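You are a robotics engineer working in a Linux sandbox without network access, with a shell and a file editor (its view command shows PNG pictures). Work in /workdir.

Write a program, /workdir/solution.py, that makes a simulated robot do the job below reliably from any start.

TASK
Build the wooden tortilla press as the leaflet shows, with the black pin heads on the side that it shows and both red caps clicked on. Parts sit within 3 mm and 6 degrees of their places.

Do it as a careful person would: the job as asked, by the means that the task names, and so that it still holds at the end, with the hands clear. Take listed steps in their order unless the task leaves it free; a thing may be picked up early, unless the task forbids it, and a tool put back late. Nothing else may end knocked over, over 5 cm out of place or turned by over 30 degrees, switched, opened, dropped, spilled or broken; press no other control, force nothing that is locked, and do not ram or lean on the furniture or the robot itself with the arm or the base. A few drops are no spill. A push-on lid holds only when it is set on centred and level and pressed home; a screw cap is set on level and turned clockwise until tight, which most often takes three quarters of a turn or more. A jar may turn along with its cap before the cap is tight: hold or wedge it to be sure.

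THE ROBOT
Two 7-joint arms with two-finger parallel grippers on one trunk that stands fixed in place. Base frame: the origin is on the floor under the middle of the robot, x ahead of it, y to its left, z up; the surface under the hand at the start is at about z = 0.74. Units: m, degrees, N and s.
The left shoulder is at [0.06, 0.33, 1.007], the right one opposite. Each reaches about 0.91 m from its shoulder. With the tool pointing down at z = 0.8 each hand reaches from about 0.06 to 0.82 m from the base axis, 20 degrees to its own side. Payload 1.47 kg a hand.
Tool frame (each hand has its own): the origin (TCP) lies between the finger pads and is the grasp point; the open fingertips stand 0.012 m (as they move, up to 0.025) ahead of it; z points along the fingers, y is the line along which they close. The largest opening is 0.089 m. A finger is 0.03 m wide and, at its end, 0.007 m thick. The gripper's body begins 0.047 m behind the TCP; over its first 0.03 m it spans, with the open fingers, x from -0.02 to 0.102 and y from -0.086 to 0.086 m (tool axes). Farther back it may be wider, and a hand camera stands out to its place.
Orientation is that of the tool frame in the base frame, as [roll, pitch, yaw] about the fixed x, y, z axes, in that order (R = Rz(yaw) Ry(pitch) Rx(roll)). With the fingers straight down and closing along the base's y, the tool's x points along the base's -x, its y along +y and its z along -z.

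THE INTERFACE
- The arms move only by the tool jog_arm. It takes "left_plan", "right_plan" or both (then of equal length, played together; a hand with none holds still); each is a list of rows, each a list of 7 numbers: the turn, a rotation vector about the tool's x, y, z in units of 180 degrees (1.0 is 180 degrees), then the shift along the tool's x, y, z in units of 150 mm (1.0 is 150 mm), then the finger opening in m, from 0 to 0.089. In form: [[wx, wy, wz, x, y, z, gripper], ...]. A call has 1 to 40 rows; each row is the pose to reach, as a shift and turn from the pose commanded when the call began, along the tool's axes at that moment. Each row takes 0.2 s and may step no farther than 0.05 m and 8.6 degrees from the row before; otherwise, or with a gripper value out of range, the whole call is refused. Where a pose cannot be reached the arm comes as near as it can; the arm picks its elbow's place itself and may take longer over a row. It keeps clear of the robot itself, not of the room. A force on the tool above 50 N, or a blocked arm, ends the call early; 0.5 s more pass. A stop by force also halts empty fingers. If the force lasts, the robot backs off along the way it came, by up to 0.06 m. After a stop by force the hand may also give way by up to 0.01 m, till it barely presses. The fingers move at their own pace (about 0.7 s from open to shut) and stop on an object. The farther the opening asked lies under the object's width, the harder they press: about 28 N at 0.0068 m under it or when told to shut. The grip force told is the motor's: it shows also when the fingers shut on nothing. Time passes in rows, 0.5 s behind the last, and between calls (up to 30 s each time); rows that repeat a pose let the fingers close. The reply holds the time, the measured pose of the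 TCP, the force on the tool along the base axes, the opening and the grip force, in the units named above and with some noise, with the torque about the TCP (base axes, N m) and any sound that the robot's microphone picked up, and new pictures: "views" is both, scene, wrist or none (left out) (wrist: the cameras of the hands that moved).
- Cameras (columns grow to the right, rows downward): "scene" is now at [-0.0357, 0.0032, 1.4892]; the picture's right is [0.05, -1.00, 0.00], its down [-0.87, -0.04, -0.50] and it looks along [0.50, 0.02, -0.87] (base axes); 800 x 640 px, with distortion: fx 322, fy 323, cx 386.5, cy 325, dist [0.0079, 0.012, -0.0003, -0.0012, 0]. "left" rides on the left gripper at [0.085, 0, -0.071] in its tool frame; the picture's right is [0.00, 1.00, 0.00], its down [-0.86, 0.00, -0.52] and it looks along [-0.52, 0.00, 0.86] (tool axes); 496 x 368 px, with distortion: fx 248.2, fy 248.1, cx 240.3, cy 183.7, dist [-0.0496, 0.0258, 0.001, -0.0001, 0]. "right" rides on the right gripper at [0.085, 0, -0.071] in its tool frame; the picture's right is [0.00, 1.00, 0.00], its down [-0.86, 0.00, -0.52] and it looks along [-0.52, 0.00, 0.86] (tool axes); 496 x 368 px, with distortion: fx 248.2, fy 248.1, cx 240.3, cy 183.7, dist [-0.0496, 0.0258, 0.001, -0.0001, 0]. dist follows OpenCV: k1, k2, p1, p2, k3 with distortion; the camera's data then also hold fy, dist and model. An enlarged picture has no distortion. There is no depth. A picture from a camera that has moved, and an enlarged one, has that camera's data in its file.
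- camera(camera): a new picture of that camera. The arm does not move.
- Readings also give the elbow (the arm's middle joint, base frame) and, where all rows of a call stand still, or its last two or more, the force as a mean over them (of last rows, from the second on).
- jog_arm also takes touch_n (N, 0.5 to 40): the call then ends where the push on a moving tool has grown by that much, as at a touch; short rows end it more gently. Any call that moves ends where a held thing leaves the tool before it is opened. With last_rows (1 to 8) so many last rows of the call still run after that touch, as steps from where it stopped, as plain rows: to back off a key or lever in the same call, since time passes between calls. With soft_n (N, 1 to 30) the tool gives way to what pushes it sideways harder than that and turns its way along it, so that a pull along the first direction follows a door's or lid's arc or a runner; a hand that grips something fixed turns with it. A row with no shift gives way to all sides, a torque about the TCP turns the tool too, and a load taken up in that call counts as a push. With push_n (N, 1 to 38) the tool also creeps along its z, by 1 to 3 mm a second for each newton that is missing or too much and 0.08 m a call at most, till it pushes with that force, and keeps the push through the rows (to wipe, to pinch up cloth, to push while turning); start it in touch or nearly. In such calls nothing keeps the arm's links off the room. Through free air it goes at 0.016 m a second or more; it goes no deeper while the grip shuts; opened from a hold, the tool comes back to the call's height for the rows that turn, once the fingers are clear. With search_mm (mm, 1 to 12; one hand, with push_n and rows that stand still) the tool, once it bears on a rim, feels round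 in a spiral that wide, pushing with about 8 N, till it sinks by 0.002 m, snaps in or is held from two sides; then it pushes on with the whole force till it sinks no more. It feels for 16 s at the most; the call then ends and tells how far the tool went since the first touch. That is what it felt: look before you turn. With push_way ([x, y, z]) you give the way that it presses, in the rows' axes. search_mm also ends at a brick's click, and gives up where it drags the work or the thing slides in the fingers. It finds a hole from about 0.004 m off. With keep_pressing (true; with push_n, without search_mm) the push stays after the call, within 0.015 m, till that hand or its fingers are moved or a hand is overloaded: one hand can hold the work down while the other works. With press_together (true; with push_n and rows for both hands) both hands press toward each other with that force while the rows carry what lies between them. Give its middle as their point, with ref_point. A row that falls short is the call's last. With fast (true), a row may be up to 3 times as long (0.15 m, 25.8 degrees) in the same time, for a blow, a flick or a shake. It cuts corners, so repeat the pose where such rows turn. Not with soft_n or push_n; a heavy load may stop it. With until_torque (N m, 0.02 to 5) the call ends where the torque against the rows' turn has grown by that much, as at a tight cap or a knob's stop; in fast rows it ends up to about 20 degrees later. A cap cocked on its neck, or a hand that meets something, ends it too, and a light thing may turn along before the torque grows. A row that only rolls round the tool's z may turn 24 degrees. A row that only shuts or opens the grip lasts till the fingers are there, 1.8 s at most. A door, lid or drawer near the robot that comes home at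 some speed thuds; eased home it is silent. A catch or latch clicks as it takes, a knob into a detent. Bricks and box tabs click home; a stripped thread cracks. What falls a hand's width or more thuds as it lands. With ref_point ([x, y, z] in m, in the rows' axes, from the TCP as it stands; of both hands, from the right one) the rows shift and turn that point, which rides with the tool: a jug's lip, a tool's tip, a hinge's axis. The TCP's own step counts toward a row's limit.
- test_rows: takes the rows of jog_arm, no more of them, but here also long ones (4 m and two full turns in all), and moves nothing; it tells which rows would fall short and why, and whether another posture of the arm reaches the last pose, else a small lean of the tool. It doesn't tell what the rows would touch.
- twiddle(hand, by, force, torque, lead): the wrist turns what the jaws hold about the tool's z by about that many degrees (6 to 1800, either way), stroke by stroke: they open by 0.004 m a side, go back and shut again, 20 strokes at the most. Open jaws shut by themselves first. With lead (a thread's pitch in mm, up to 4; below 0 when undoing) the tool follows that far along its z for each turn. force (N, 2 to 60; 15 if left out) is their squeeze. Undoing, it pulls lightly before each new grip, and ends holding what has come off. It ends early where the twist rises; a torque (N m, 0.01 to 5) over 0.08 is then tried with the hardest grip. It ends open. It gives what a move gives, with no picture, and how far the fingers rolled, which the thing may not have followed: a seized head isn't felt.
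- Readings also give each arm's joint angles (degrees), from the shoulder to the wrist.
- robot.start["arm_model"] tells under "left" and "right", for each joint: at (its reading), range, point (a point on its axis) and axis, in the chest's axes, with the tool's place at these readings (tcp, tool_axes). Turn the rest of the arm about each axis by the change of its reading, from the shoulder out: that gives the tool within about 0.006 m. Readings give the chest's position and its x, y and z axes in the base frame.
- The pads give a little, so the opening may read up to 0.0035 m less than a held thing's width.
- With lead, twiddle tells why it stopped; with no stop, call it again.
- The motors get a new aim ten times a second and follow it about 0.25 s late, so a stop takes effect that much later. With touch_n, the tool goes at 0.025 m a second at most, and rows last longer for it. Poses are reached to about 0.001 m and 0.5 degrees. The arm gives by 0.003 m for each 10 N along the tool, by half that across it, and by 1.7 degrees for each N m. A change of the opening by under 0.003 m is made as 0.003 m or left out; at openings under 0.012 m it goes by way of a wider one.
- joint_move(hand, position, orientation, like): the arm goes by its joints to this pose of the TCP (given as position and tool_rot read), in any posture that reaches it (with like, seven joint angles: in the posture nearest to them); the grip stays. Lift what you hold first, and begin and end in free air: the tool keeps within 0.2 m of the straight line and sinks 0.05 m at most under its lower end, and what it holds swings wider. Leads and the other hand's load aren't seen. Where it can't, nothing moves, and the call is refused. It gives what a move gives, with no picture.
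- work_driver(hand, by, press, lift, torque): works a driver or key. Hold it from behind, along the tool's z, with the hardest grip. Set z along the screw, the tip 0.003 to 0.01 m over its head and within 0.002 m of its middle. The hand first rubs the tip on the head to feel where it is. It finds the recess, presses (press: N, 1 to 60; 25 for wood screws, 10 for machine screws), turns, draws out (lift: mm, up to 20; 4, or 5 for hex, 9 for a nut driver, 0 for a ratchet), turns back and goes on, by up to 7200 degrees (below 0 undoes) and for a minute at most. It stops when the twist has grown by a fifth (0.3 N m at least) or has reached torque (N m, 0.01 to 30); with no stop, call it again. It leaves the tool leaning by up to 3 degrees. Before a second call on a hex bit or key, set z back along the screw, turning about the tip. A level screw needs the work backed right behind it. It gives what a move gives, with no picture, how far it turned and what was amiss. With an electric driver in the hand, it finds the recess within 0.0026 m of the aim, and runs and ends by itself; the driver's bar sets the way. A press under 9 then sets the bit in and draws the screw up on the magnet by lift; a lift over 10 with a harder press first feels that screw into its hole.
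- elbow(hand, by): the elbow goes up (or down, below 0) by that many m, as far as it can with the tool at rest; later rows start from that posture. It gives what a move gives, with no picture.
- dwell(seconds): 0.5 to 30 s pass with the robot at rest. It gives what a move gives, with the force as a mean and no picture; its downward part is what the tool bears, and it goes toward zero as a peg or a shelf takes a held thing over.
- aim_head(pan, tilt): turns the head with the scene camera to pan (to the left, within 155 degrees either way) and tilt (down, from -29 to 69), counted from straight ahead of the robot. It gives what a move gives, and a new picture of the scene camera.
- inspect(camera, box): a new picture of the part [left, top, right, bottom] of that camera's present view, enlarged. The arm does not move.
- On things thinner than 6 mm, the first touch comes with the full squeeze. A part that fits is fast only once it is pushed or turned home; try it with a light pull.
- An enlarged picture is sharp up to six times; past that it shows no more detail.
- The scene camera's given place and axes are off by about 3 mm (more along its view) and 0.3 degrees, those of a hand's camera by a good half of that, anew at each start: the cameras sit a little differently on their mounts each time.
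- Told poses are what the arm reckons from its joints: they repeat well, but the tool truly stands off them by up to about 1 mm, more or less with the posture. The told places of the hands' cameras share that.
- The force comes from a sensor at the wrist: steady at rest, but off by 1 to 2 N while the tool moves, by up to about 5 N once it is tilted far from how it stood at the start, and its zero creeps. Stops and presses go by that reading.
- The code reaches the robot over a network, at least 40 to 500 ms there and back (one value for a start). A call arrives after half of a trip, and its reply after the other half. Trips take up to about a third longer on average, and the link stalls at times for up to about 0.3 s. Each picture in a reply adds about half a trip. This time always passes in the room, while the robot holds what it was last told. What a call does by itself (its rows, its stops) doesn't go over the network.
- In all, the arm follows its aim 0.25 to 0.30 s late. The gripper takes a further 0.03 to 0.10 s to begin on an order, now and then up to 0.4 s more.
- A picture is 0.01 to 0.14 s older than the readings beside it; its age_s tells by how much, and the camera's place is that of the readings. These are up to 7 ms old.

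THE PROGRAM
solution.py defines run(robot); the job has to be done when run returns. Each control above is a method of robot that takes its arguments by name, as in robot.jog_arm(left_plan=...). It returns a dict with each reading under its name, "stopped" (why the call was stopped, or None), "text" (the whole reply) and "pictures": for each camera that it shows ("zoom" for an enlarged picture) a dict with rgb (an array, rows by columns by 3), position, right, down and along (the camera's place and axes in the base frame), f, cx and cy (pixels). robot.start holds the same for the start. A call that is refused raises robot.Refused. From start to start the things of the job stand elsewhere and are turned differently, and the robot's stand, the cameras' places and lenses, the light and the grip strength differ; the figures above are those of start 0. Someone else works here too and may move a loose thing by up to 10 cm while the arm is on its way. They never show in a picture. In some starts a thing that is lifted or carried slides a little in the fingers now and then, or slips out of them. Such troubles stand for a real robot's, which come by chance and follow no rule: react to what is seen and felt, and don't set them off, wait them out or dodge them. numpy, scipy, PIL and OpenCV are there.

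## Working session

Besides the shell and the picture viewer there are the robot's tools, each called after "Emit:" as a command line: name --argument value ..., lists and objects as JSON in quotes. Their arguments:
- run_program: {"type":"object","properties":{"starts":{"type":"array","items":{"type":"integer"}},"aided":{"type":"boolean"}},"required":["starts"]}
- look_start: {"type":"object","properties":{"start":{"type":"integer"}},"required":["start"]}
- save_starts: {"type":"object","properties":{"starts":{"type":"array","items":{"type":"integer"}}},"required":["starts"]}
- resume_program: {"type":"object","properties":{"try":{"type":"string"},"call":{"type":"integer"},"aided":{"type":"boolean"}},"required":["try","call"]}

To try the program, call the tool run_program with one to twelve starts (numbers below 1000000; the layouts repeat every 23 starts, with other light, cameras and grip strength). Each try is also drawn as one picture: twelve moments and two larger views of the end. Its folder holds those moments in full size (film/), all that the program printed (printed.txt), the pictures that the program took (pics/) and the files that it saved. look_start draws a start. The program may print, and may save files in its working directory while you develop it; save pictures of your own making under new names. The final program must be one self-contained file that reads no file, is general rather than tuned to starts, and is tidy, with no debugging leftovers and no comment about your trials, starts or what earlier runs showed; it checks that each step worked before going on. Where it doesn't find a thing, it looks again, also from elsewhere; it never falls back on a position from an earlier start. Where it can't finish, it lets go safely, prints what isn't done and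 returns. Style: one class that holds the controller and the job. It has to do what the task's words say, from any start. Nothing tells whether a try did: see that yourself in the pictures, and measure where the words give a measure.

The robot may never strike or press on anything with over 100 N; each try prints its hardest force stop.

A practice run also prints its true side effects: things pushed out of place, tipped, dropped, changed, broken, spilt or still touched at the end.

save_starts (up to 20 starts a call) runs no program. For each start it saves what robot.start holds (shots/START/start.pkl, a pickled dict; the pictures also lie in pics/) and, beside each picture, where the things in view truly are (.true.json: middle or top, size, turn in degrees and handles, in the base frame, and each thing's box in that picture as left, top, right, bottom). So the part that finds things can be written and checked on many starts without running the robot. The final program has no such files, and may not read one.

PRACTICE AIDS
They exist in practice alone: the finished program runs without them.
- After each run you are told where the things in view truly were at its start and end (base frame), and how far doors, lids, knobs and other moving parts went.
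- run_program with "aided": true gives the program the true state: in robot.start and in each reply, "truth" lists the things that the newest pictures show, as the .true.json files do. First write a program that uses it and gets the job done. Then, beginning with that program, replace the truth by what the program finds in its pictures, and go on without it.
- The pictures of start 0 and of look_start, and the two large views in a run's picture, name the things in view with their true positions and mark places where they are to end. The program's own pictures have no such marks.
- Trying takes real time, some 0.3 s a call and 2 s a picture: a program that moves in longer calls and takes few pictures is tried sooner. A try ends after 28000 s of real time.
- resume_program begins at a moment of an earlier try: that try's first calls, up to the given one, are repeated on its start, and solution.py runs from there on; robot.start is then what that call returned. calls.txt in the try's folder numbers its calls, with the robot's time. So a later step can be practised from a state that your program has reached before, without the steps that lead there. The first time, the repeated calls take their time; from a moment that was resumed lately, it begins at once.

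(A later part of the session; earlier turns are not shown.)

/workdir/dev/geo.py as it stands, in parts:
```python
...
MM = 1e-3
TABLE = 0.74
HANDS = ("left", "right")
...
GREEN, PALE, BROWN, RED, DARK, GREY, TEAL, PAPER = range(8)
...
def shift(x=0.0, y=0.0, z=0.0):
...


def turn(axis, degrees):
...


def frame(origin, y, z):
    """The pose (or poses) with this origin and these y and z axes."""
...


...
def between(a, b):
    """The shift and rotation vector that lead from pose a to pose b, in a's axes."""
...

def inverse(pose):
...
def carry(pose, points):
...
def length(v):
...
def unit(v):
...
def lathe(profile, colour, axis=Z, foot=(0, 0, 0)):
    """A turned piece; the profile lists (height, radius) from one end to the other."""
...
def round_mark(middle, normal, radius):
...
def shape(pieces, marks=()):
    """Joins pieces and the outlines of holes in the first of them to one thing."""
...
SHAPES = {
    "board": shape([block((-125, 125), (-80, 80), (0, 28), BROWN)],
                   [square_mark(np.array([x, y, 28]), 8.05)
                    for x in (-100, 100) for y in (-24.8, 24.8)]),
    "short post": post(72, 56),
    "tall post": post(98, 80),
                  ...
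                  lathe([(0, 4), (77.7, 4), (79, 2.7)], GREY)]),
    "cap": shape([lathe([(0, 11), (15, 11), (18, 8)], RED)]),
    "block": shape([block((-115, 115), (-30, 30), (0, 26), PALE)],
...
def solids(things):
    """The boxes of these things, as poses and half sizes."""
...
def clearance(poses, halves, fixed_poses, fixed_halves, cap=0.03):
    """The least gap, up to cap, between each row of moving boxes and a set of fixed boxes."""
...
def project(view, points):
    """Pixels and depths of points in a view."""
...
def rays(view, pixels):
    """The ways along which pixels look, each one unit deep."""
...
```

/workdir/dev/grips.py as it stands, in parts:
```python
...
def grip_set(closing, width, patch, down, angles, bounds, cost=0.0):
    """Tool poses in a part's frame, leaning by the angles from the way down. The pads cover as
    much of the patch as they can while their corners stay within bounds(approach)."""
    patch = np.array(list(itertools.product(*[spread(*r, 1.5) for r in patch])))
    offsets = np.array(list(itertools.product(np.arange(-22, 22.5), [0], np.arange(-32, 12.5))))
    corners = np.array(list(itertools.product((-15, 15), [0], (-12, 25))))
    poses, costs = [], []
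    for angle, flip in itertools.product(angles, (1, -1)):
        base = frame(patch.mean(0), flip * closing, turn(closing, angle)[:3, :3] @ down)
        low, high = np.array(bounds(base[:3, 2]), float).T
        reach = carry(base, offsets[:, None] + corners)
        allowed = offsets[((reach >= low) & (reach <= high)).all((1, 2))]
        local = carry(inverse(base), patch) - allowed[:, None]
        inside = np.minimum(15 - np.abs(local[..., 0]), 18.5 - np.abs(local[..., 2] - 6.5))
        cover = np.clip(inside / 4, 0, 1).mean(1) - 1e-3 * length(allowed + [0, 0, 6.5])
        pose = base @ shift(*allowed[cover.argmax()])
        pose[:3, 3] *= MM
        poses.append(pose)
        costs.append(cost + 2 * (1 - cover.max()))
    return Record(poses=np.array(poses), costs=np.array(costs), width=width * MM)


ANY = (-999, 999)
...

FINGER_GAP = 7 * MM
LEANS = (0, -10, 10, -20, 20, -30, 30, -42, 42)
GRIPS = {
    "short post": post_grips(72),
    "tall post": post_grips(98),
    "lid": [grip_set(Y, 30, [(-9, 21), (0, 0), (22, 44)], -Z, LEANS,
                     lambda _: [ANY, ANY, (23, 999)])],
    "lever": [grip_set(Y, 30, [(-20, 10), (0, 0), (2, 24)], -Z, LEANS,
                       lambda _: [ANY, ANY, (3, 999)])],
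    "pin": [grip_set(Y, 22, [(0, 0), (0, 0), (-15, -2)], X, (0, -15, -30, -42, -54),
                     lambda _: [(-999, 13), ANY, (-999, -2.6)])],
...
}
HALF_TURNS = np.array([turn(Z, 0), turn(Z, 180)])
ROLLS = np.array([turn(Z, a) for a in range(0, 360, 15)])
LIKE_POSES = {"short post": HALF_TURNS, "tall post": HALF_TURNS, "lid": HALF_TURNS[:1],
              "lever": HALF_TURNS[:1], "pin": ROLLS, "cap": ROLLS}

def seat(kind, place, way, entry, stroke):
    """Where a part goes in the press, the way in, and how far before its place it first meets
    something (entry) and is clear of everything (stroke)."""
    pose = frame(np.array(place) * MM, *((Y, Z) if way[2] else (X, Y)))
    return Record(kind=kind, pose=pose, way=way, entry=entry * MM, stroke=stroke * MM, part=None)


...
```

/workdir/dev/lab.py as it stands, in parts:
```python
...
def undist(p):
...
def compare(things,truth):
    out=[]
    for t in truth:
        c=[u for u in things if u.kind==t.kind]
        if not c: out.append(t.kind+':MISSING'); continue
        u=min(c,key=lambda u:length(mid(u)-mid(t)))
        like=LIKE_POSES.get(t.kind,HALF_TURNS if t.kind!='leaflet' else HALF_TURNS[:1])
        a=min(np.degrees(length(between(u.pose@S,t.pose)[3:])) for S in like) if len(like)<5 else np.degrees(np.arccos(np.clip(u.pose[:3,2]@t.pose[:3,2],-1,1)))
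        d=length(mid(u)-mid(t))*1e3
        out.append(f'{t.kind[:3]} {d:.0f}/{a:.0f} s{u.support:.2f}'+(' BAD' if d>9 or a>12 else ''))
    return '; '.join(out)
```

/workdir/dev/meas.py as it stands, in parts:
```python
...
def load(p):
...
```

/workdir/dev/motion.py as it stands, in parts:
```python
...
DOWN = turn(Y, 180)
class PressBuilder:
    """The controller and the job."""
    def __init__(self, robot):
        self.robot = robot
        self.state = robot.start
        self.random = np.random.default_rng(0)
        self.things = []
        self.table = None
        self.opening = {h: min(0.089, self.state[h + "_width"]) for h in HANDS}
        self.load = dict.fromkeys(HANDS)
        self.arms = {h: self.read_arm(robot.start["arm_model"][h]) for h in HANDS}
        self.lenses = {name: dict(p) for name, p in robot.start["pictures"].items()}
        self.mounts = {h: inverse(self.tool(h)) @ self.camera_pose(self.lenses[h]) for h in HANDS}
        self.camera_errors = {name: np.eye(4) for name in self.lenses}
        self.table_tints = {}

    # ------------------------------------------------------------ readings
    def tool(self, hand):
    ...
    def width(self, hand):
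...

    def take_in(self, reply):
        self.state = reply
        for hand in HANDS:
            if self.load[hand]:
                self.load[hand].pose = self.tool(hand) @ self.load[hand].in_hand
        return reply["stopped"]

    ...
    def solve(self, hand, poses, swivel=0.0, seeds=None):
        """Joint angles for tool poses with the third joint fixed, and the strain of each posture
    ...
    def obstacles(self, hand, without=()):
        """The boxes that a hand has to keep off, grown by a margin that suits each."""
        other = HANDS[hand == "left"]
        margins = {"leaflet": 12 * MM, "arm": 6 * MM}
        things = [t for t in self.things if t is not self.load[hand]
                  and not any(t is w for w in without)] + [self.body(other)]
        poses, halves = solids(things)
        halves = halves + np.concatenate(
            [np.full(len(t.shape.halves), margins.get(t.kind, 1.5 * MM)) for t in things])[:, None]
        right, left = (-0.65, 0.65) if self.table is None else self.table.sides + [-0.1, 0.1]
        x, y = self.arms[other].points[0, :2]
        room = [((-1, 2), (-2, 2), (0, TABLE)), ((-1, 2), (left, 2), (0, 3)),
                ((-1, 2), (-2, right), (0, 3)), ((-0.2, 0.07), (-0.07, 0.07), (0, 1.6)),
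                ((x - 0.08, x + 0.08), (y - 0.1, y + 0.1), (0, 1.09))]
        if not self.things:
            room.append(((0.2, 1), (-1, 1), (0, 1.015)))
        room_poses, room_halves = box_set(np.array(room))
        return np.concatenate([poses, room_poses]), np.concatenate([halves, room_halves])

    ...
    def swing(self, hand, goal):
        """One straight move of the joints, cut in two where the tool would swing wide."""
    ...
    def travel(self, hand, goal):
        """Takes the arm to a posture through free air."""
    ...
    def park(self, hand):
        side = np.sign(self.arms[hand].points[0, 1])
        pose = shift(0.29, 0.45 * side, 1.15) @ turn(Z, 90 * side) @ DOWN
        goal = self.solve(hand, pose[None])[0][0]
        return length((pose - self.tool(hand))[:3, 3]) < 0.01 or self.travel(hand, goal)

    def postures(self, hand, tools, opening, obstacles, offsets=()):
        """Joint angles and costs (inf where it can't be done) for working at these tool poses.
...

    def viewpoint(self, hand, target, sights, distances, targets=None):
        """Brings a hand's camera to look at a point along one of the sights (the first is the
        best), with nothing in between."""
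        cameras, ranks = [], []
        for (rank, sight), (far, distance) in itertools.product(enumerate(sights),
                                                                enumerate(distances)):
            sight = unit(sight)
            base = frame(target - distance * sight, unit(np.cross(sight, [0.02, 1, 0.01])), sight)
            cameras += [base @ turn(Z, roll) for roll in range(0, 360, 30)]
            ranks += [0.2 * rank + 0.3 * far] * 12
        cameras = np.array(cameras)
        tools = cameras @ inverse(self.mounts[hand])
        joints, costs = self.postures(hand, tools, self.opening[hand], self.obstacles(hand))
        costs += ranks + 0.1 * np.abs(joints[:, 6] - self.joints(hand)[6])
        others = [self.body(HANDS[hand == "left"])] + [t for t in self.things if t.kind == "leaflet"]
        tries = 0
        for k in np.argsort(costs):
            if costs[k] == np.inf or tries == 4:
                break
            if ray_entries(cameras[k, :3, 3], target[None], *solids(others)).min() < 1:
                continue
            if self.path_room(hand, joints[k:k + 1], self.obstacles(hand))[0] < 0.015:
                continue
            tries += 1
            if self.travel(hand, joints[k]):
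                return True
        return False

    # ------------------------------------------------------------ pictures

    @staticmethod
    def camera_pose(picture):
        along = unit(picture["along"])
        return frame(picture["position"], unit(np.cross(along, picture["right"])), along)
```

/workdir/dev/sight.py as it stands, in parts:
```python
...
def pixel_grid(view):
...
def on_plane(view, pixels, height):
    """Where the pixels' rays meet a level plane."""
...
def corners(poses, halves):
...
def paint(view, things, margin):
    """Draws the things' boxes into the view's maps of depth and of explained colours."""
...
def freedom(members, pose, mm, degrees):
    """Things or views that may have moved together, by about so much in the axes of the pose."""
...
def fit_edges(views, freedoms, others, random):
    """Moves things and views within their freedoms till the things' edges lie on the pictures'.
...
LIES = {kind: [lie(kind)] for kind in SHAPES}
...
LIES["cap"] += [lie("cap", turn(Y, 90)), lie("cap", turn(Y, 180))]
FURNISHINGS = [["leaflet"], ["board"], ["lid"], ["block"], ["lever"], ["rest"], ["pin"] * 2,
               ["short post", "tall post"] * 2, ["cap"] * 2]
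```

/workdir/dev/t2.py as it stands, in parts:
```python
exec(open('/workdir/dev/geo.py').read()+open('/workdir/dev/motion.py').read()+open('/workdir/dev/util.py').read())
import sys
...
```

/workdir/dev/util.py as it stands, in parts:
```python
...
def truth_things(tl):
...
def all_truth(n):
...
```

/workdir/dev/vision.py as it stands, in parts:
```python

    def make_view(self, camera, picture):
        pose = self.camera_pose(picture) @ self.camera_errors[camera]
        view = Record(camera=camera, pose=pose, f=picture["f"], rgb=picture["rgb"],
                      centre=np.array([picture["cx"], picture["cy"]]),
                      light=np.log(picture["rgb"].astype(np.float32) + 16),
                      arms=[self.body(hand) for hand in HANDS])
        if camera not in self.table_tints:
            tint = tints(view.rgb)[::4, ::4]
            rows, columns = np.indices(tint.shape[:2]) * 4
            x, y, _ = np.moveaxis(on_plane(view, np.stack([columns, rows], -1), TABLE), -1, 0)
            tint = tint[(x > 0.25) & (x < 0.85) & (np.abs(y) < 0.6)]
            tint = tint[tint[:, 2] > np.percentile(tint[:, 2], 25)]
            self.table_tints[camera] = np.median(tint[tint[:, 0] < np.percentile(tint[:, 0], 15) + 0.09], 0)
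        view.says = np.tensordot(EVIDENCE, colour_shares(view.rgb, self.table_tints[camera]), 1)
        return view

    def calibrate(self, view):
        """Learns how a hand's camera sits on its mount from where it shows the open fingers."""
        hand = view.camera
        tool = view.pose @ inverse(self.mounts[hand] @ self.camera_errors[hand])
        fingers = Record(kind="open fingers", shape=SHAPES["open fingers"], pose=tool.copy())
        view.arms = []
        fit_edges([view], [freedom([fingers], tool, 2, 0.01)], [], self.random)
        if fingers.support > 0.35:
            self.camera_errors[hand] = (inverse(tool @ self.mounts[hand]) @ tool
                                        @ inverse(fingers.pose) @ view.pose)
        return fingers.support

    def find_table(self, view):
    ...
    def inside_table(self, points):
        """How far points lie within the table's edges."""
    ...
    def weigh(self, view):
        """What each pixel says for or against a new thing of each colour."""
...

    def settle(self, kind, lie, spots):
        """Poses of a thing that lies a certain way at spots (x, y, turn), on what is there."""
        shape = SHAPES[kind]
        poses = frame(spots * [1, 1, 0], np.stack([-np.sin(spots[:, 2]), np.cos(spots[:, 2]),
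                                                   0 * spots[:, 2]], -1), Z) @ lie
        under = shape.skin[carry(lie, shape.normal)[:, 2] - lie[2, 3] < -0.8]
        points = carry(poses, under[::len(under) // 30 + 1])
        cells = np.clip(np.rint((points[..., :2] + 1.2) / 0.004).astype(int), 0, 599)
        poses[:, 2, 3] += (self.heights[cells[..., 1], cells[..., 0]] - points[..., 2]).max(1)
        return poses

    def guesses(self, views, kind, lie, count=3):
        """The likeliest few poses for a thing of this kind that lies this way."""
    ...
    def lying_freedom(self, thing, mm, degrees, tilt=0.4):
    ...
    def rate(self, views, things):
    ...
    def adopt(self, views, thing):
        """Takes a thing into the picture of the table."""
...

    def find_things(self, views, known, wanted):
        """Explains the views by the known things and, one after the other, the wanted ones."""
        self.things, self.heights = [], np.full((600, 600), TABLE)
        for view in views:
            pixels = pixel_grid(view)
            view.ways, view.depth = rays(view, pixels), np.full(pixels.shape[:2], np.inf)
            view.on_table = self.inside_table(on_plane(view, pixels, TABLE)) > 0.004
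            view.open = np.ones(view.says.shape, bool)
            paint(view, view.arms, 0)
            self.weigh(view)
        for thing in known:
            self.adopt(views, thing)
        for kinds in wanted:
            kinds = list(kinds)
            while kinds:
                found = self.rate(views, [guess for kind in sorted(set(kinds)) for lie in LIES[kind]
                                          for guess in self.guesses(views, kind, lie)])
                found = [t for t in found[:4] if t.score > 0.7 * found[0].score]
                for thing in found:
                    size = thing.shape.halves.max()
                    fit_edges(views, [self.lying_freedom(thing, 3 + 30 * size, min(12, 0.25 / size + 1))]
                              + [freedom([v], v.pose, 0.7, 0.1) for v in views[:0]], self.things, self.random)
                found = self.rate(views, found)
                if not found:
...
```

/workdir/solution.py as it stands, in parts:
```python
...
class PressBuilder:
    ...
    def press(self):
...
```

```bash
cd /workdir; python - <<'E'
s=open('dev/grips.py').read()
a=s.index('    "pin": [grip_set'); b=s.index('HALF_TURNS')
s=s[:a]+'''    "pin": [grip_set(Y, 22, [(0, 0), (0, 0), (-15, -2)], X, (0, -15, -30),
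                     lambda _, deep=deep: [(-999, deep), ANY, (-999, -2.6)], cost)
            for deep, cost in ((13, 0), (8.3, 0.5))],
    "cap": [grip_set(Y, 22, [(0, 0), (0, 0), (2, 15)], -Z, angles, lambda _, b=bounds: b, cost)
            for angles, bounds, cost in (((0, 20, 35, 45, 55, 65), [ANY, ANY, (2.6, 999)], 0),
                                         ((65, 90), [(-8.3, 999), ANY, (2.6, 999)], 0.5),
                                         ((135, 180), [(-8.3, 999), ANY, (-999, 15.3)], 0.5))],
}


def push_set(end, way):
    """Poses in which the front edge of the shut fingertips bears on the middle of a part's end."""
    poses = [frame(end * MM * Z, flip * Y, turn(Y, way * angle)[:3, :3] @ Z * way)
             for angle in (25, 40, 55, 70) for flip in (1, -1)]
    poses = [p @ shift(-14.5 * MM * np.sign(way * p[2, 0]), 0, -24 * MM) for p in poses]
    return Record(poses=np.array(poses), costs=np.repeat([0.3, 0, 0, 0.2], 2), width=0, opening=0)


PUSHES = {"pin": push_set(-18, 1), "cap": push_set(18, -1)}
'''+s[b:]
s=s.replace("return Record(poses=np.array(poses), costs=np.array(costs), width=width * MM)","return Record(poses=np.array(poses), costs=np.array(costs), width=width * MM,\n                  opening=(width + 14) * MM)").replace("FINGER_GAP = 7 * MM\n","")
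a=s.index('def seat(')
s=s[:a]+'''def seat(kind, place, way, entry, stroke, aside=0):
    """Where a part goes in the press, the way in, and how far before its place it first meets
    something (entry) and is clear of everything (stroke). It comes in aside by so much in x."""
    pose = frame(np.array(place) * MM, *((Y, Z) if way[2] else (X, Y)))
    return Record(kind=kind, pose=pose, way=way, entry=entry * MM, stroke=stroke * MM,
                  aside=aside * MM * X, part=None, clicked=False)


def leaflet_steps():
    """The seats in the order of the leaflet; those of one step may be filled in any order."""
    def pin_and_cap(x, z):
        pin, cap = seat("pin", (x, -33.8, z), Y, 79, 92), seat("cap", (x, 33.8, z), -Y, 11.4, 30)
        cap.pin = pin
        return [[pin], [cap]]

    return [[seat("short post", (100, y, 4), -Z, 24, 40) for y in (-24.8, 24.8)],
            [seat("tall post", (-100, y, 4), -Z, 24, 40) for y in (-24.8, 24.8)],
            [seat("lid", (0, 0, 28), -Z, 48, 85, aside=-2)], *pin_and_cap(100, 60),
            [seat("lever", (0, 0, 72), -Z, 30, 45)], *pin_and_cap(-100, 84)]
'''
open('dev/grips.py','w').write(s)

s=open('dev/motion.py').read()
s=s.replace('''        self.table = None
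''','''        self.steps = leaflet_steps()
        self.seats = [seat for step in self.steps for seat in step]
        self.table = self.board = self.heights = None
        self.exits = {h: [] for h in HANDS}
''')
s=s.replace('''        for hand in HANDS:
            if self.load[hand]:
                self.load[hand].pose = self.tool(hand) @ self.load[hand].in_hand
        return reply["stopped"]''','''        for hand, part in self.load.items():
            if part and self.width(hand) < part.width - 4 * MM:
                self.load[hand] = None
                raise RuntimeError(f"the {part.kind} slipped out of the fingers")
            if part:
                part.pose = self.tool(hand) @ part.in_hand
        return reply["stopped"]''')
s=s.replace('''        right, left = (-0.65, 0.65) if self.table is None else self.table.sides + [-0.1, 0.1]''','''        right, left = (-0.75, 0.75) if self.table is None else self.table.sides + [-0.1, 0.1]''')
s=s.replace('''        return length((pose - self.tool(hand))[:3, 3]) < 0.01 or self.travel(hand, goal)''','''        return (length((pose - self.tool(hand))[:3, 3]) < 0.01 or self.travel(hand, goal)
                or self.tool(hand)[2, 3] > 1.05 and self.swing(hand, goal))''')
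s=s.replace("def viewpoint(self, hand, target, sights, distances, targets=None):","def viewpoint(self, hand, target, sights, distances):")
open('dev/motion.py','w').write(s)

s=open('dev/vision.py').read()
s=s.replace('''    def make_view(self''','''    def shoot(self, camera, points=None, margin=0.02):
        """A view of the points with a margin round them, or of all that the camera sees."""
        lens = self.lenses[camera]
        size = np.array(lens["rgb"].shape[1::-1])
        low, high = 0 * size, size
        if points is not None:
            pose = self.tool(camera) @ self.mounts[camera] if camera in HANDS else self.camera_pose(lens)
            pixels, depths = project(Record(pose=pose, f=lens["f"], centre=[lens["cx"], lens["cy"]]), points)
            reach = margin * lens["f"] / np.maximum(depths, 0.06)[:, None]
            low = np.clip((pixels - reach).min(0), 0, 0.8 * size)
            high = np.clip((pixels + reach).max(0), low + 0.2 * size, size)
        reply = self.robot.inspect(camera=camera, box=[int(edge) for edge in (*low, *high)])
        return self.make_view(camera, reply["pictures"]["zoom"])

    def make_view(self''',1)
s=s.replace("        return fingers.support\n","        return fingers.support > 0.35\n")
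a=s.index('    def find_things')
s=s[:a]+'''    def find(self, views, kinds):
        """Finds things of these kinds, the clearest first, and returns the kinds that are left."""
        kinds = list(kinds)
        while kinds:
            found = self.rate(views, [guess for kind in sorted(set(kinds)) for lie in LIES[kind]
                                      for guess in self.guesses(views, kind, lie)])
            found = [t for t in found[:6] if t.score > 0.7 * found[0].score]
            for thing in found:
                size = thing.shape.halves.max()
                fit_edges(views, [self.lying_freedom(thing, 3 + 30 * size, min(12, 1 + 0.25 / size))],
                          self.things, self.random)
            found = [t for t in self.rate(views, found) if t.support > 0.3]
            if not found:
                break
            thing = max(found, key=lambda t: t.score * (0.1 + t.support) * (5 + t.pose[2, 2]))
            self.adopt(views, thing)
            kinds.remove(thing.kind)
        return kinds

    def explain(self, views):
        """Works out afresh what is where, and returns the kinds that are not to be seen."""
        self.things, self.heights = [], np.full((600, 600), TABLE)
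        for view in views:
            pixels = pixel_grid(view)
            view.ways, view.depth = rays(view, pixels), np.full(pixels.shape[:2], np.inf)
            view.on_table = self.inside_table(on_plane(view, pixels, TABLE)) > 0.004
            view.open = np.ones(view.says.shape, bool)
            paint(view, view.arms, 0)
            self.weigh(view)
        missing = self.find(views, ["leaflet"]) + self.find(views, ["board"])
        if "board" not in missing:
            board = self.things[-1]
            if self.board and board.pose[:3, 0] @ self.board.pose[:3, 0] < 0:
                board.pose = board.pose @ turn(Z, 180)
            self.board = board
            if self.seated():
                self.measure_press(views, 5, 2)
            for seat in self.seated():
                self.adopt(views, seat.part)
        known = [seat.kind for seat in self.seated()] + [p.kind for p in self.load.values() if p]
        for kinds in map(list, LOOSE_THINGS):
            for kind in known:
                if kind in kinds:
                    kinds.remove(kind)
            missing += self.find(views, kinds)
        return missing

    def align(self, scenes, close_views):
        """Learns the scene camera's error from the hands' views of the same things."""
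        before = scenes[0].pose
        things = [t for t in self.things if t.kind != "leaflet"]
        rest = [t for t in self.things if t.kind == "leaflet"]
        fit_edges(close_views, [freedom(things + scenes, self.board.pose, (7, 7, 0.1), (0.01, 0.01, 0.4))],
                  rest, self.random)
        fit_edges(scenes + close_views, [self.lying_freedom(t, 2, 2, 0.2) for t in things]
                  + [freedom(scenes, scenes[0].pose, 3, 0.3)]
                  + [freedom([v], v.pose, 0.5, 0.15) for v in close_views], rest, self.random)
        self.camera_errors["scene"] = self.camera_errors["scene"] @ inverse(before) @ scenes[0].pose

    def overlook(self, x, y):
        """A hand's view down on this place, as a list, which is empty where neither hand gets one."""
        for hand in HANDS if y > self.board.pose[1, 3] else HANDS[::-1]:
            sights = [(lean, 0, -1) for lean in (0, 0.2, 0.4, 0.7, -0.3)]
            if not self.load[hand] and self.viewpoint(hand, np.array([x, y, TABLE]), sights, (0.36, 0.3)):
                if hand not in self.calibrated:
                    pads = carry(self.tool(hand), np.array([(15, -53, 11), (-15, 53, -20)]) * MM)
                    if self.calibrate(self.shoot(hand, pads, 0.008)):
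                        self.calibrated.add(hand)
                view = self.shoot(hand)
                self.need(self.park(hand), "the arm found no way back")
                return [view]
        return []

    def survey(self):
        """Finds everything, with the scene camera and from above with the hands' cameras."""
        for tilt in (53, 45, 62):
            self.take_in(self.robot.aim_head(pan=0, tilt=tilt))
            self.lenses["scene"] = self.state["pictures"]["scene"]
            self.find_table(self.shoot("scene"))
            x, y = self.table.pose[:2, 3]
            scenes = [self.shoot("scene", np.array([(x + a, y + b * side, TABLE) for a in (-0.33, 0.33)
                                                    for b in (0, 0.58)]), 0.03) for side in (1, -1)]
            missing = self.explain(scenes)
            if "board" not in missing and "leaflet" not in missing:
                break
        else:
            raise RuntimeError("the board or the leaflet is not to be seen")
        middle = self.board.pose[:2, 3]
        views = self.overlook(*middle + [0, 0.25]) + self.overlook(*middle - [0, 0.25])
        self.align(scenes, views)
        places = [(x + a, y + b) for b in (0.12, -0.12, 0.42, -0.42) for a in (-0.17, 0.17)]
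        while (missing := self.explain(scenes + views)) and places:
            views += self.overlook(*places.pop(0)) + self.overlook(*places.pop(0))
        self.need("board" not in missing and "leaflet" not in missing, "the board or the leaflet is lost")
        if not self.seated():
            pins = [t.pose[:3, 3] for t in self.things if t.kind in ("pin", "rest")]
            if pins and carry(inverse(self.board.pose), np.array(pins))[:, 1].mean() > 0:
                self.board.pose = self.board.pose @ turn(Z, 180)
        return scenes + views

    # ------------------------------------------------------------ measuring at close range

    def seated(self):
        return [seat for seat in self.seats if seat.part]

    def others(self, *things):
        return [t for t in self.things if not any(t is u for u in things)]

    def measure_press(self, views, mm, degrees, more=(), doubtful=None):
        """Fits the board with the parts in it. These have a little play, the doubtful one more.
        Returns the share of the press's edge points that was found."""
        parts, plays = [self.board], []
        for seat in self.seated():
            seat.part.pose = self.board.pose @ seat.pose
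            play = (2, 2) if seat is doubtful else PLAY[seat.kind]
            plays.append(freedom([seat.part], seat.part.pose, *play))
            parts.append(seat.part)
        whole = freedom(parts, self.board.pose, (mm, mm, 0.8), (0.12, 0.12, degrees))
        fit_edges(views, [whole, *plays, *more], self.others(*parts), self.random)
        return sum(p.support * p.shown for p in parts) / max(sum(p.shown for p in parts), 40)

    def grip_freedom(self, hand, mm, degrees):
        """A held part can slide and turn between the pads, but stays flat against them."""
        pads = self.tool(hand) @ shift(0, 0, 15 * MM)
        return freedom([self.load[hand]], pads, (mm, 0.25, mm), (0.25, degrees, 0.25))

    def measure_load(self, hand):
        """Finds how the part sits in the fingers; it may have slid there."""
        part = self.load[hand]
        view = self.shoot(hand, corners(*solids([part])).reshape(-1, 3), 0.012)
        fits = []
        for mm, degrees, handicap in ((0.6, 0.6, 0), (3, 4, 0.04), (7, 10, 0.08)):
            part.pose = self.tool(hand) @ part.in_hand
            fit_edges([view], [self.grip_freedom(hand, mm, degrees)], [], self.random)
            fits.append(Record(merit=part.support - handicap, pose=part.pose))
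        best = max(fits, key=lambda fit: fit.merit)
        if best.merit > 0.25:
            part.in_hand = inverse(self.tool(hand)) @ best.pose
        part.pose = self.tool(hand) @ part.in_hand
        self.note("load", part.kind, [round(f.merit, 2) for f in fits], between(inverse(part.grip), part.in_hand))

    def look_at_seat(self, hand, seat, mm, degrees, doubtful=None):
        """Measures the press round a seat with the camera of the hand that works there."""
        pose = self.board.pose @ seat.pose
        whole = seat.kind in ("lid", "lever")
        near = carry(pose, np.array([(0, 0, 24 * MM if "post" in seat.kind else 0)]))
        view = self.shoot(hand, None if whole else near, 0.055)
        before = self.board.pose
        support = self.measure_press([view], mm, degrees, doubtful=doubtful)
        self.note("press", round(support, 2), between(before, self.board.pose), [(t.kind[:3], t.shown, round(t.support, 2)) for t in [self.board] + [s.part for s in self.seated()] if t.shown])
        if support < 0.3:
            self.board.pose = before
        return support >= 0.3

    def look_at_part(self, hand, part, mm, degrees):
        """Measures a loose part from close by; False if it isn't where it was."""
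        view = self.shoot(hand, corners(*solids([part])).reshape(-1, 3), 0.012 + 3 * mm * MM)
        before = part.pose
        fit_edges([view], [self.lying_freedom(part, mm, degrees)], self.others(part), self.random)
        self.note("part", part.kind, round(part.support, 2), part.shown, between(before, part.pose))
        return part.shown > 10 and part.support > 0.4
'''
open('dev/vision.py','w').write(s)
s=open('dev/motion.py').read()
s=s.replace("        self.table_tints = {}\n","        self.table_tints, self.calibrated = {}, set()\n")
open('dev/motion.py','w').write(s)

s=open('dev/sight.py').read()
a=s.index('FURNISHINGS')
s=s[:a]+'''LOOSE_THINGS = [["lid"], ["block"], ["lever"], ["rest"], ["pin"] * 2,
                ["short post", "tall post"] * 2, ["cap"] * 2]
# How far (mm, degrees; in its own axes) a part may sit from its place in the press.
PLAY = {"short post": ((0.4, 0.4, 0.15), (0.6, 0.6, 1)), "tall post": ((0.4, 0.4, 0.15), (0.6, 0.6, 1)),
        "lid": ((1, 0.8, 0.15), (0.1, 0.1, 0.6)), "lever": ((1, 0.8, 0.3), (0.2, 0.2, 0.6)),
        "pin": ((0.4, 0.4, 2), (0.5, 0.5, 0.01)), "cap": ((0.5, 0.5, 1), (1, 1, 0.01))}
'''
open('dev/sight.py','w').write(s)
s=open('dev/geo.py').read()
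s=s.replace('''"cap": shape([lathe([(0, 11), (15, 11), (18, 8)], RED)]),''','''"cap": shape([lathe([(0, 11), (15, 11), (18, 8)], RED)], [round_mark(0 * Z, -Z, 5.5)] * 2),''')
open('dev/geo.py','w').write(s)
E
cat > dev/plan.py <<'E'

    # ------------------------------------------------------------ planning

    def stances(self, hand, part, grips, poses, offsets, wanted=True, without=()):
        """For each wanted grip and each pose of the part: the cost of working there, the arm's
        joints at the last offset, and the best of the poses that are alike for this part."""
        poses = np.array(poses)[:, None] @ LIKE_POSES[part.kind]
        tools = poses @ grips.poses[:, None, None]
        lean = np.degrees(np.arccos(np.clip(-tools[..., 2, 2], -1, 1)))
        costs, joints = np.full(lean.shape, np.inf), np.zeros(lean.shape + (7,))
        live = (lean < 68) & np.reshape(wanted, (-1, 1, 1))
        if live.any():
            joints[live], costs[live] = self.postures(
                hand, tools[live], grips.opening, self.obstacles(hand, [part, *without]), offsets)
        # The hand's camera measures best when it looks down at a slant.
        sight = tools[..., 2, :3] @ unit([-0.085, 0, 0.09])
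        costs += 0.5 * (lean / 45) ** 2 + 2 * np.maximum(sight + 0.6, 0)
        grip, pose = np.indices(costs.shape[:2])
        best = costs.argmin(2)
        return Record(costs=costs[grip, pose, best], joints=joints[grip, pose, best],
                      poses=poses[pose, best])

    def way_in(self, seat):
        """Offsets from a seat, back along the way in and then up."""
        back = -self.board.pose[:3, :3] @ seat.way
        offsets = [back * s for s in np.linspace(0, seat.stroke, 4)[1:]]
        return np.array(offsets + [offsets[-1] + 0.04 * Z])

    def hand_on_side(self, side):
        """The hand on the press's +y (the caps') or -y (the pin heads') side."""
        return HANDS[int(side * self.board.pose[1, 1] < 0)]

    def free_places(self, part, count):
        """Poses in which the part could be set down on the bare table."""
        spots = self.random.uniform([0.25, -0.55, 0], [0.8, 0.55, 2 * np.pi], (12 * count, 3))
        lies = LIES[part.kind]
        poses = np.concatenate([self.settle(part.kind, lies[k % len(lies) * (k % 2)], some, bare=True)
                                for k, some in enumerate(np.array_split(spots, 6))])
        room = clearance(poses[:, None] @ part.shape.poses, part.shape.halves, *solids(self.others(part)))
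        edge = self.inside_table(poses[:, :3, 3]) - 1.5 * part.shape.halves.max()
        poses = poses[(room > 0.025) & (edge > 0.04)]
        return poses[self.random.permutation(len(poses))[:count]]

    def move(self, hand, part, grips, grip, take, put, place, seat=None):
        def stance(found, k):
            return Record(pose=found.poses[grip, k], joints=found.joints[grip, k])

        return Record(hand=hand, part=part, grip=grips.poses[grip], width=grips.width,
                      opening=grips.opening, take=stance(take, 0), put=stance(put, place), seat=seat,
                      cost=grips.costs[grip] + take.costs[grip, 0] + put.costs[grip, place])

    def plan(self, step):
        """The next move for a step: a part straight to its seat or, where no one grip will do,
        to a place on the table from which a grip will."""
        seats = [seat for seat in step if not seat.part]
        kind = seats[0].kind
        parts = [t for t in self.others(*[seat.part for seat in self.seats]) if t.kind == kind]
        self.need(parts, f"no {kind} is to be seen")
        enders = [self.hand_on_side(1)] if kind == "cap" else HANDS
        goals = [self.board.pose @ seat.pose for seat in seats]
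        options, moves = [], []
        for part, hand, grips in itertools.product(parts, HANDS, GRIPS[kind]):
            take = self.stances(hand, part, grips, [part.pose], LIFT)
            put = self.stances(hand, part, grips, goals, self.way_in(seats[0]), hand in enders)
            options.append(Record(part=part, hand=hand, grips=grips, take=take, put=put))
            moves += [self.move(hand, part, grips, g, take, put, k, seats[k])
                      for g, k in np.argwhere(take.costs + put.costs < np.inf)]
        for attempt in range(8):
            if moves and min(m.cost for m in moves) < 4.5 + 2 * attempt:
                break
            for part in parts:
                moves += self.stopovers(part, [o for o in options if o.part is part])
        self.need(moves, f"no grip takes a {kind} to its place")
        return min(moves, key=lambda m: m.cost + self.failures.get(self.move_key(m), 0))

    def move_key(self, move):
        return move.part.kind, move.hand, move.grip.tobytes()

    def stopovers(self, part, options):
        """Moves to the table, each with the cost of going on from there added."""
        places = self.free_places(part, 12 if part.kind in ("cap", "pin") else 30)
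        if not len(places):
            return []
        onward, moves = np.full(len(places), np.inf), []
        for option in options:
            takes, puts = option.take.costs[:, 0], option.put.costs.min(1)
            wanted = (takes < takes.min() + 1.5) | (puts < puts.min() + 1.5)
            option.there = self.stances(option.hand, part, option.grips, places, LIFT, wanted)
            onward = np.minimum(onward, (option.there.costs + (option.grips.costs + puts)[:, None]).min(0))
        for option in options:
            total = option.there.costs + onward + option.take.costs + option.grips.costs[:, None]
            grip, place = np.unravel_index(total.argmin(), total.shape)
            if total[grip, place] < np.inf:
                moves.append(self.move(option.hand, part, option.grips, grip, option.take, option.there, place))
                moves[-1].cost = total[grip, place] + 1
        return moves
E
python - <<'E'
s=open('/workdir/dev/vision.py').read()
s=s.replace("def settle(self, kind, lie, spots):","def settle(self, kind, lie, spots, bare=False):")
s=s.replace("        poses[:, 2, 3] += (self.heights[cells[..., 1], cells[..., 0]] - points[..., 2]).max(1)","        ground = TABLE if bare else self.heights[cells[..., 1], cells[..., 0]]\n        poses[:, 2, 3] += (ground - points[..., 2]).max(1)")
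open('/workdir/dev/vision.py','w').write(s)
s=open('/workdir/dev/grips.py').read()
s=s.replace("HALF_TURNS = ","LIFT = np.outer([0.02, 0.045, 0.075, 0.11], Z)\nHALF_TURNS = ",1)
open('/workdir/dev/grips.py','w').write(s)
s=open('/workdir/dev/motion.py').read()
s=s.replace("        self.exits = ","        self.failures = {}\n        self.exits = ",1)
s=s.replace('''    def take_in(self, reply):''','''    @staticmethod
    def need(condition, trouble):
        if not condition:
            raise RuntimeError(trouble)

    def take_in(self, reply):''')
open('/workdir/dev/motion.py','w').write(s)
E
cat > dev/t3.py <<'E'
exec(open('/workdir/dev/lab.py').read())
import sys
def setup(n):
    s=pickle.load(open(f'/workdir/shots/{n}/start.pkl','rb'))
    b=PressBuilder(Record(start=s))
    for h in HANDS:
        side = np.sign(b.arms[h].points[0, 1])
        pose = shift(0.29, 0.45 * side, 1.15) @ turn(Z, 90 * side) @ DOWN
        s[h+'_joint angles']=np.degrees(b.solve(h, pose[None])[0][0]); s[h+'_position']=pose[:3,3]; s[h+'_tool_rot']=Rotation.from_matrix(pose[:3,:3]).as_euler('xyz',True)
    b.find_table(b.make_view('scene',undist(s['pictures']['scene'])))
    b.table.half=np.sort(b.table.half*0+[.36,.65])[np.argsort(np.argsort(b.table.half))]; b.table.sides=b.table.pose[1,3]+np.array([-.65,.65])
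    b.things=truth_things(all_truth(n))
    for t in b.things:
        if t.kind=='cap' and abs(t.pose[2,2])<.9: print('cap?')
    b.board=[t for t in b.things if t.kind=='board'][0]
    pins=np.mean([t.pose[:3,3] for t in b.things if t.kind=='pin'],0)
    if (inverse(b.board.pose)@[*pins,1])[1]>0: b.board.pose=b.board.pose@turn(Z,180)
    if not any(t.kind=='leaflet' for t in b.things) and n==5: b.things.append(Record(kind='leaflet',shape=SHAPES['leaflet'],pose=shift(.49,.1,TABLE)))
    return b
if __name__=='__main__':
  for n in map(int,sys.argv[1:]) if sys.argv[1:] else range(23):
    t=time.time(); b=setup(n); out=[]
    for step in b.steps:
        c=0
        while any(not s.part for s in step) and c<6:
            c+=1
            try: m=b.plan(step)
            except RuntimeError as e: out.append('XXX '+str(e)); break
            lean=np.degrees(np.arccos(-(m.put.pose@m.grip)[2,2]))
            out.append(f'{m.part.kind[:3]}:{m.hand[0]}{m.cost:.1f}'+('' if m.seat else '*')+f'/{lean:.0f}')
            m.part.pose=m.put.pose
            if m.seat:
                m.seat.part=m.part
                if m.seat.kind=='cap':
                    for s,sd in((m.seat.pin,-1),(m.seat,1)):
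                        f=b.stances(b.hand_on_side(sd),s.part,PUSHES[s.kind],[s.part.pose],b.way_in(m.seat)*[sd,sd,1]); out.append(f'p{f.costs.min():.1f}')
    print(n,' '.join(out),round(time.time()-t,1))
E
python dev/t3.py
```

```text
0 sho:l0.1/0 sho:r0.1/15 tal:l0.1/0 tal:r0.8/30 lid:r0.8/10 pin:r1.5/21 cap:l4.2/45 p0.2 p0.3 lev:l1.3/10 pin:r1.6/21 cap:l5.7*/0 cap:l3.6/29 p0.2 p0.3 4.2
1 sho:l0.3/15 sho:l1.1/30 tal:l1.5/30 tal:l2.9/30 lid:r4.0/10 pin:l1.6/15 cap:l9.2*/20 cap:r5.2/25 p0.2 p0.3 lev:r1.4/20 pin:l1.5/21 cap:l7.7*/45 cap:r3.9/38 p0.2 p0.8 8.6
2 sho:l1.1/15 sho:r4.2/30 tal:l1.3/30 tal:l3.5/30 lid:r0.6/nan pin:l1.7/nan cap:l8.4*/20 cap:r5.1/25 p0.2 p0.3 lev:r1.1/10 pin:l1.7/21 cap:l7.0*/20 cap:r3.5/29 p0.3 p0.3 12.1
3 sho:r0.0/nan sho:r0.2/15 tal:r0.1/15 tal:r1.0/30 lid:r0.6/nan pin:r1.5/21 cap:l7.9*/0 cap:l5.7/25 p0.2 p0.5 lev:l1.0/nan pin:r1.7/21 cap:l3.4/55 p0.2 p0.3 9.5
4 sho:l0.0/nan sho:r0.1/15 tal:l3.1/42 tal:l5.9/56 XXX no grip takes a lid to its place pin:l1.4/15 cap:l6.0*/20 cap:r3.4/55 p0.1 p0.3 lev:r2.4/10 pin:l3.3/30 cap:l15.1*/35 cap:r11.7/63 p1.3 pinf 12.8
5 sho:l0.0/0 sho:l0.0/0 tal:l3.9*/15 tal:r2.0/42 tal:l7.3*/30 tal:l4.3/42 lid:r3.3/20 pin:l1.5/15 cap:r7.7*/0 cap:r5.5/25 p0.1 p0.3 lev:r2.8/20 pin:l4.6/41 cap:l10.3*/65 cap:r3.5/56 p0.6 p0.4 9.8
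6 sho:r0.7/15 XXX no grip takes a short post to its place tal:l0.0/0 tal:r0.0/0 lid:l0.8/0 pin:r1.7/15 cap:l5.4/25 p0.1 p0.3 lev:l1.0/0 pin:r1.8/21 cap:l3.4/56 p0.2 p0.3 8.1
7 sho:r0.0/0 sho:l0.1/0 tal:r0.1/0 tal:l0.1/15 lid:l0.8/10 pin:r2.1/21 cap:l3.7/45 p0.2 p0.3 lev:l1.7/30 pin:r2.2/0 cap:l3.8/45 p0.2 p0.5 3.7
8 sho:r0.0/0 sho:l0.2/15 tal:r0.0/0 tal:r0.1/15 lid:l0.6/0 pin:r1.5/15 cap:l5.7*/0 cap:l3.7/29 p0.1 p0.3 lev:l1.4/10 pin:r1.5/21 cap:r5.5*/0 cap:l3.5/29 p0.2 p0.3 5.7
9 sho:l0.1/15 XXX no grip takes a short post to its place tal:l0.6/15 tal:l1.2/30 lid:r0.6/0 pin:l1.7/0 cap:l8.2*/20 cap:r5.1/25 p0.2 p0.3 lev:r1.1/10 pin:l2.1/15 XXX no grip takes a cap to its place 12.9
10 sho:r0.1/15 sho:r2.0/15 tal:r0.5/30 tal:r3.6/56 lid:l0.6/0 pin:r1.5/15 cap:l6.4/29 p0.1 p0.3 lev:l1.0/0 pin:r1.6/21 cap:l5.6/29 p0.2 p0.3 5.1
11 sho:l0.0/0 XXX no grip takes a short post to its place tal:r0.1/15 tal:r0.4/15 lid:l0.8/10 pin:r1.5/21 cap:l3.7/38 p0.2 p0.3 lev:r0.9/0 pin:r1.7/21 cap:l6.0/60 p0.3 p0.4 8.5/workdir/dev/t3.py:29: RuntimeWarning: invalid value encountered in arccos
  lean=np.degrees(np.arccos(-(m.put.pose@m.grip)[2,2]))
Traceback (most recent call last):
  File "/workdir/dev/t3.py", line 36, in <module>
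    f=b.stances(b.hand_on_side(sd),s.part,PUSHES[s.kind],[s.part.pose],b.way_in(m.seat)*[sd,sd,1]); out.append(f'p{f.costs.min():.1f}')
                                                          ^^^^^^^^^^^
AttributeError: 'NoneType' object has no attribute 'pose'
```

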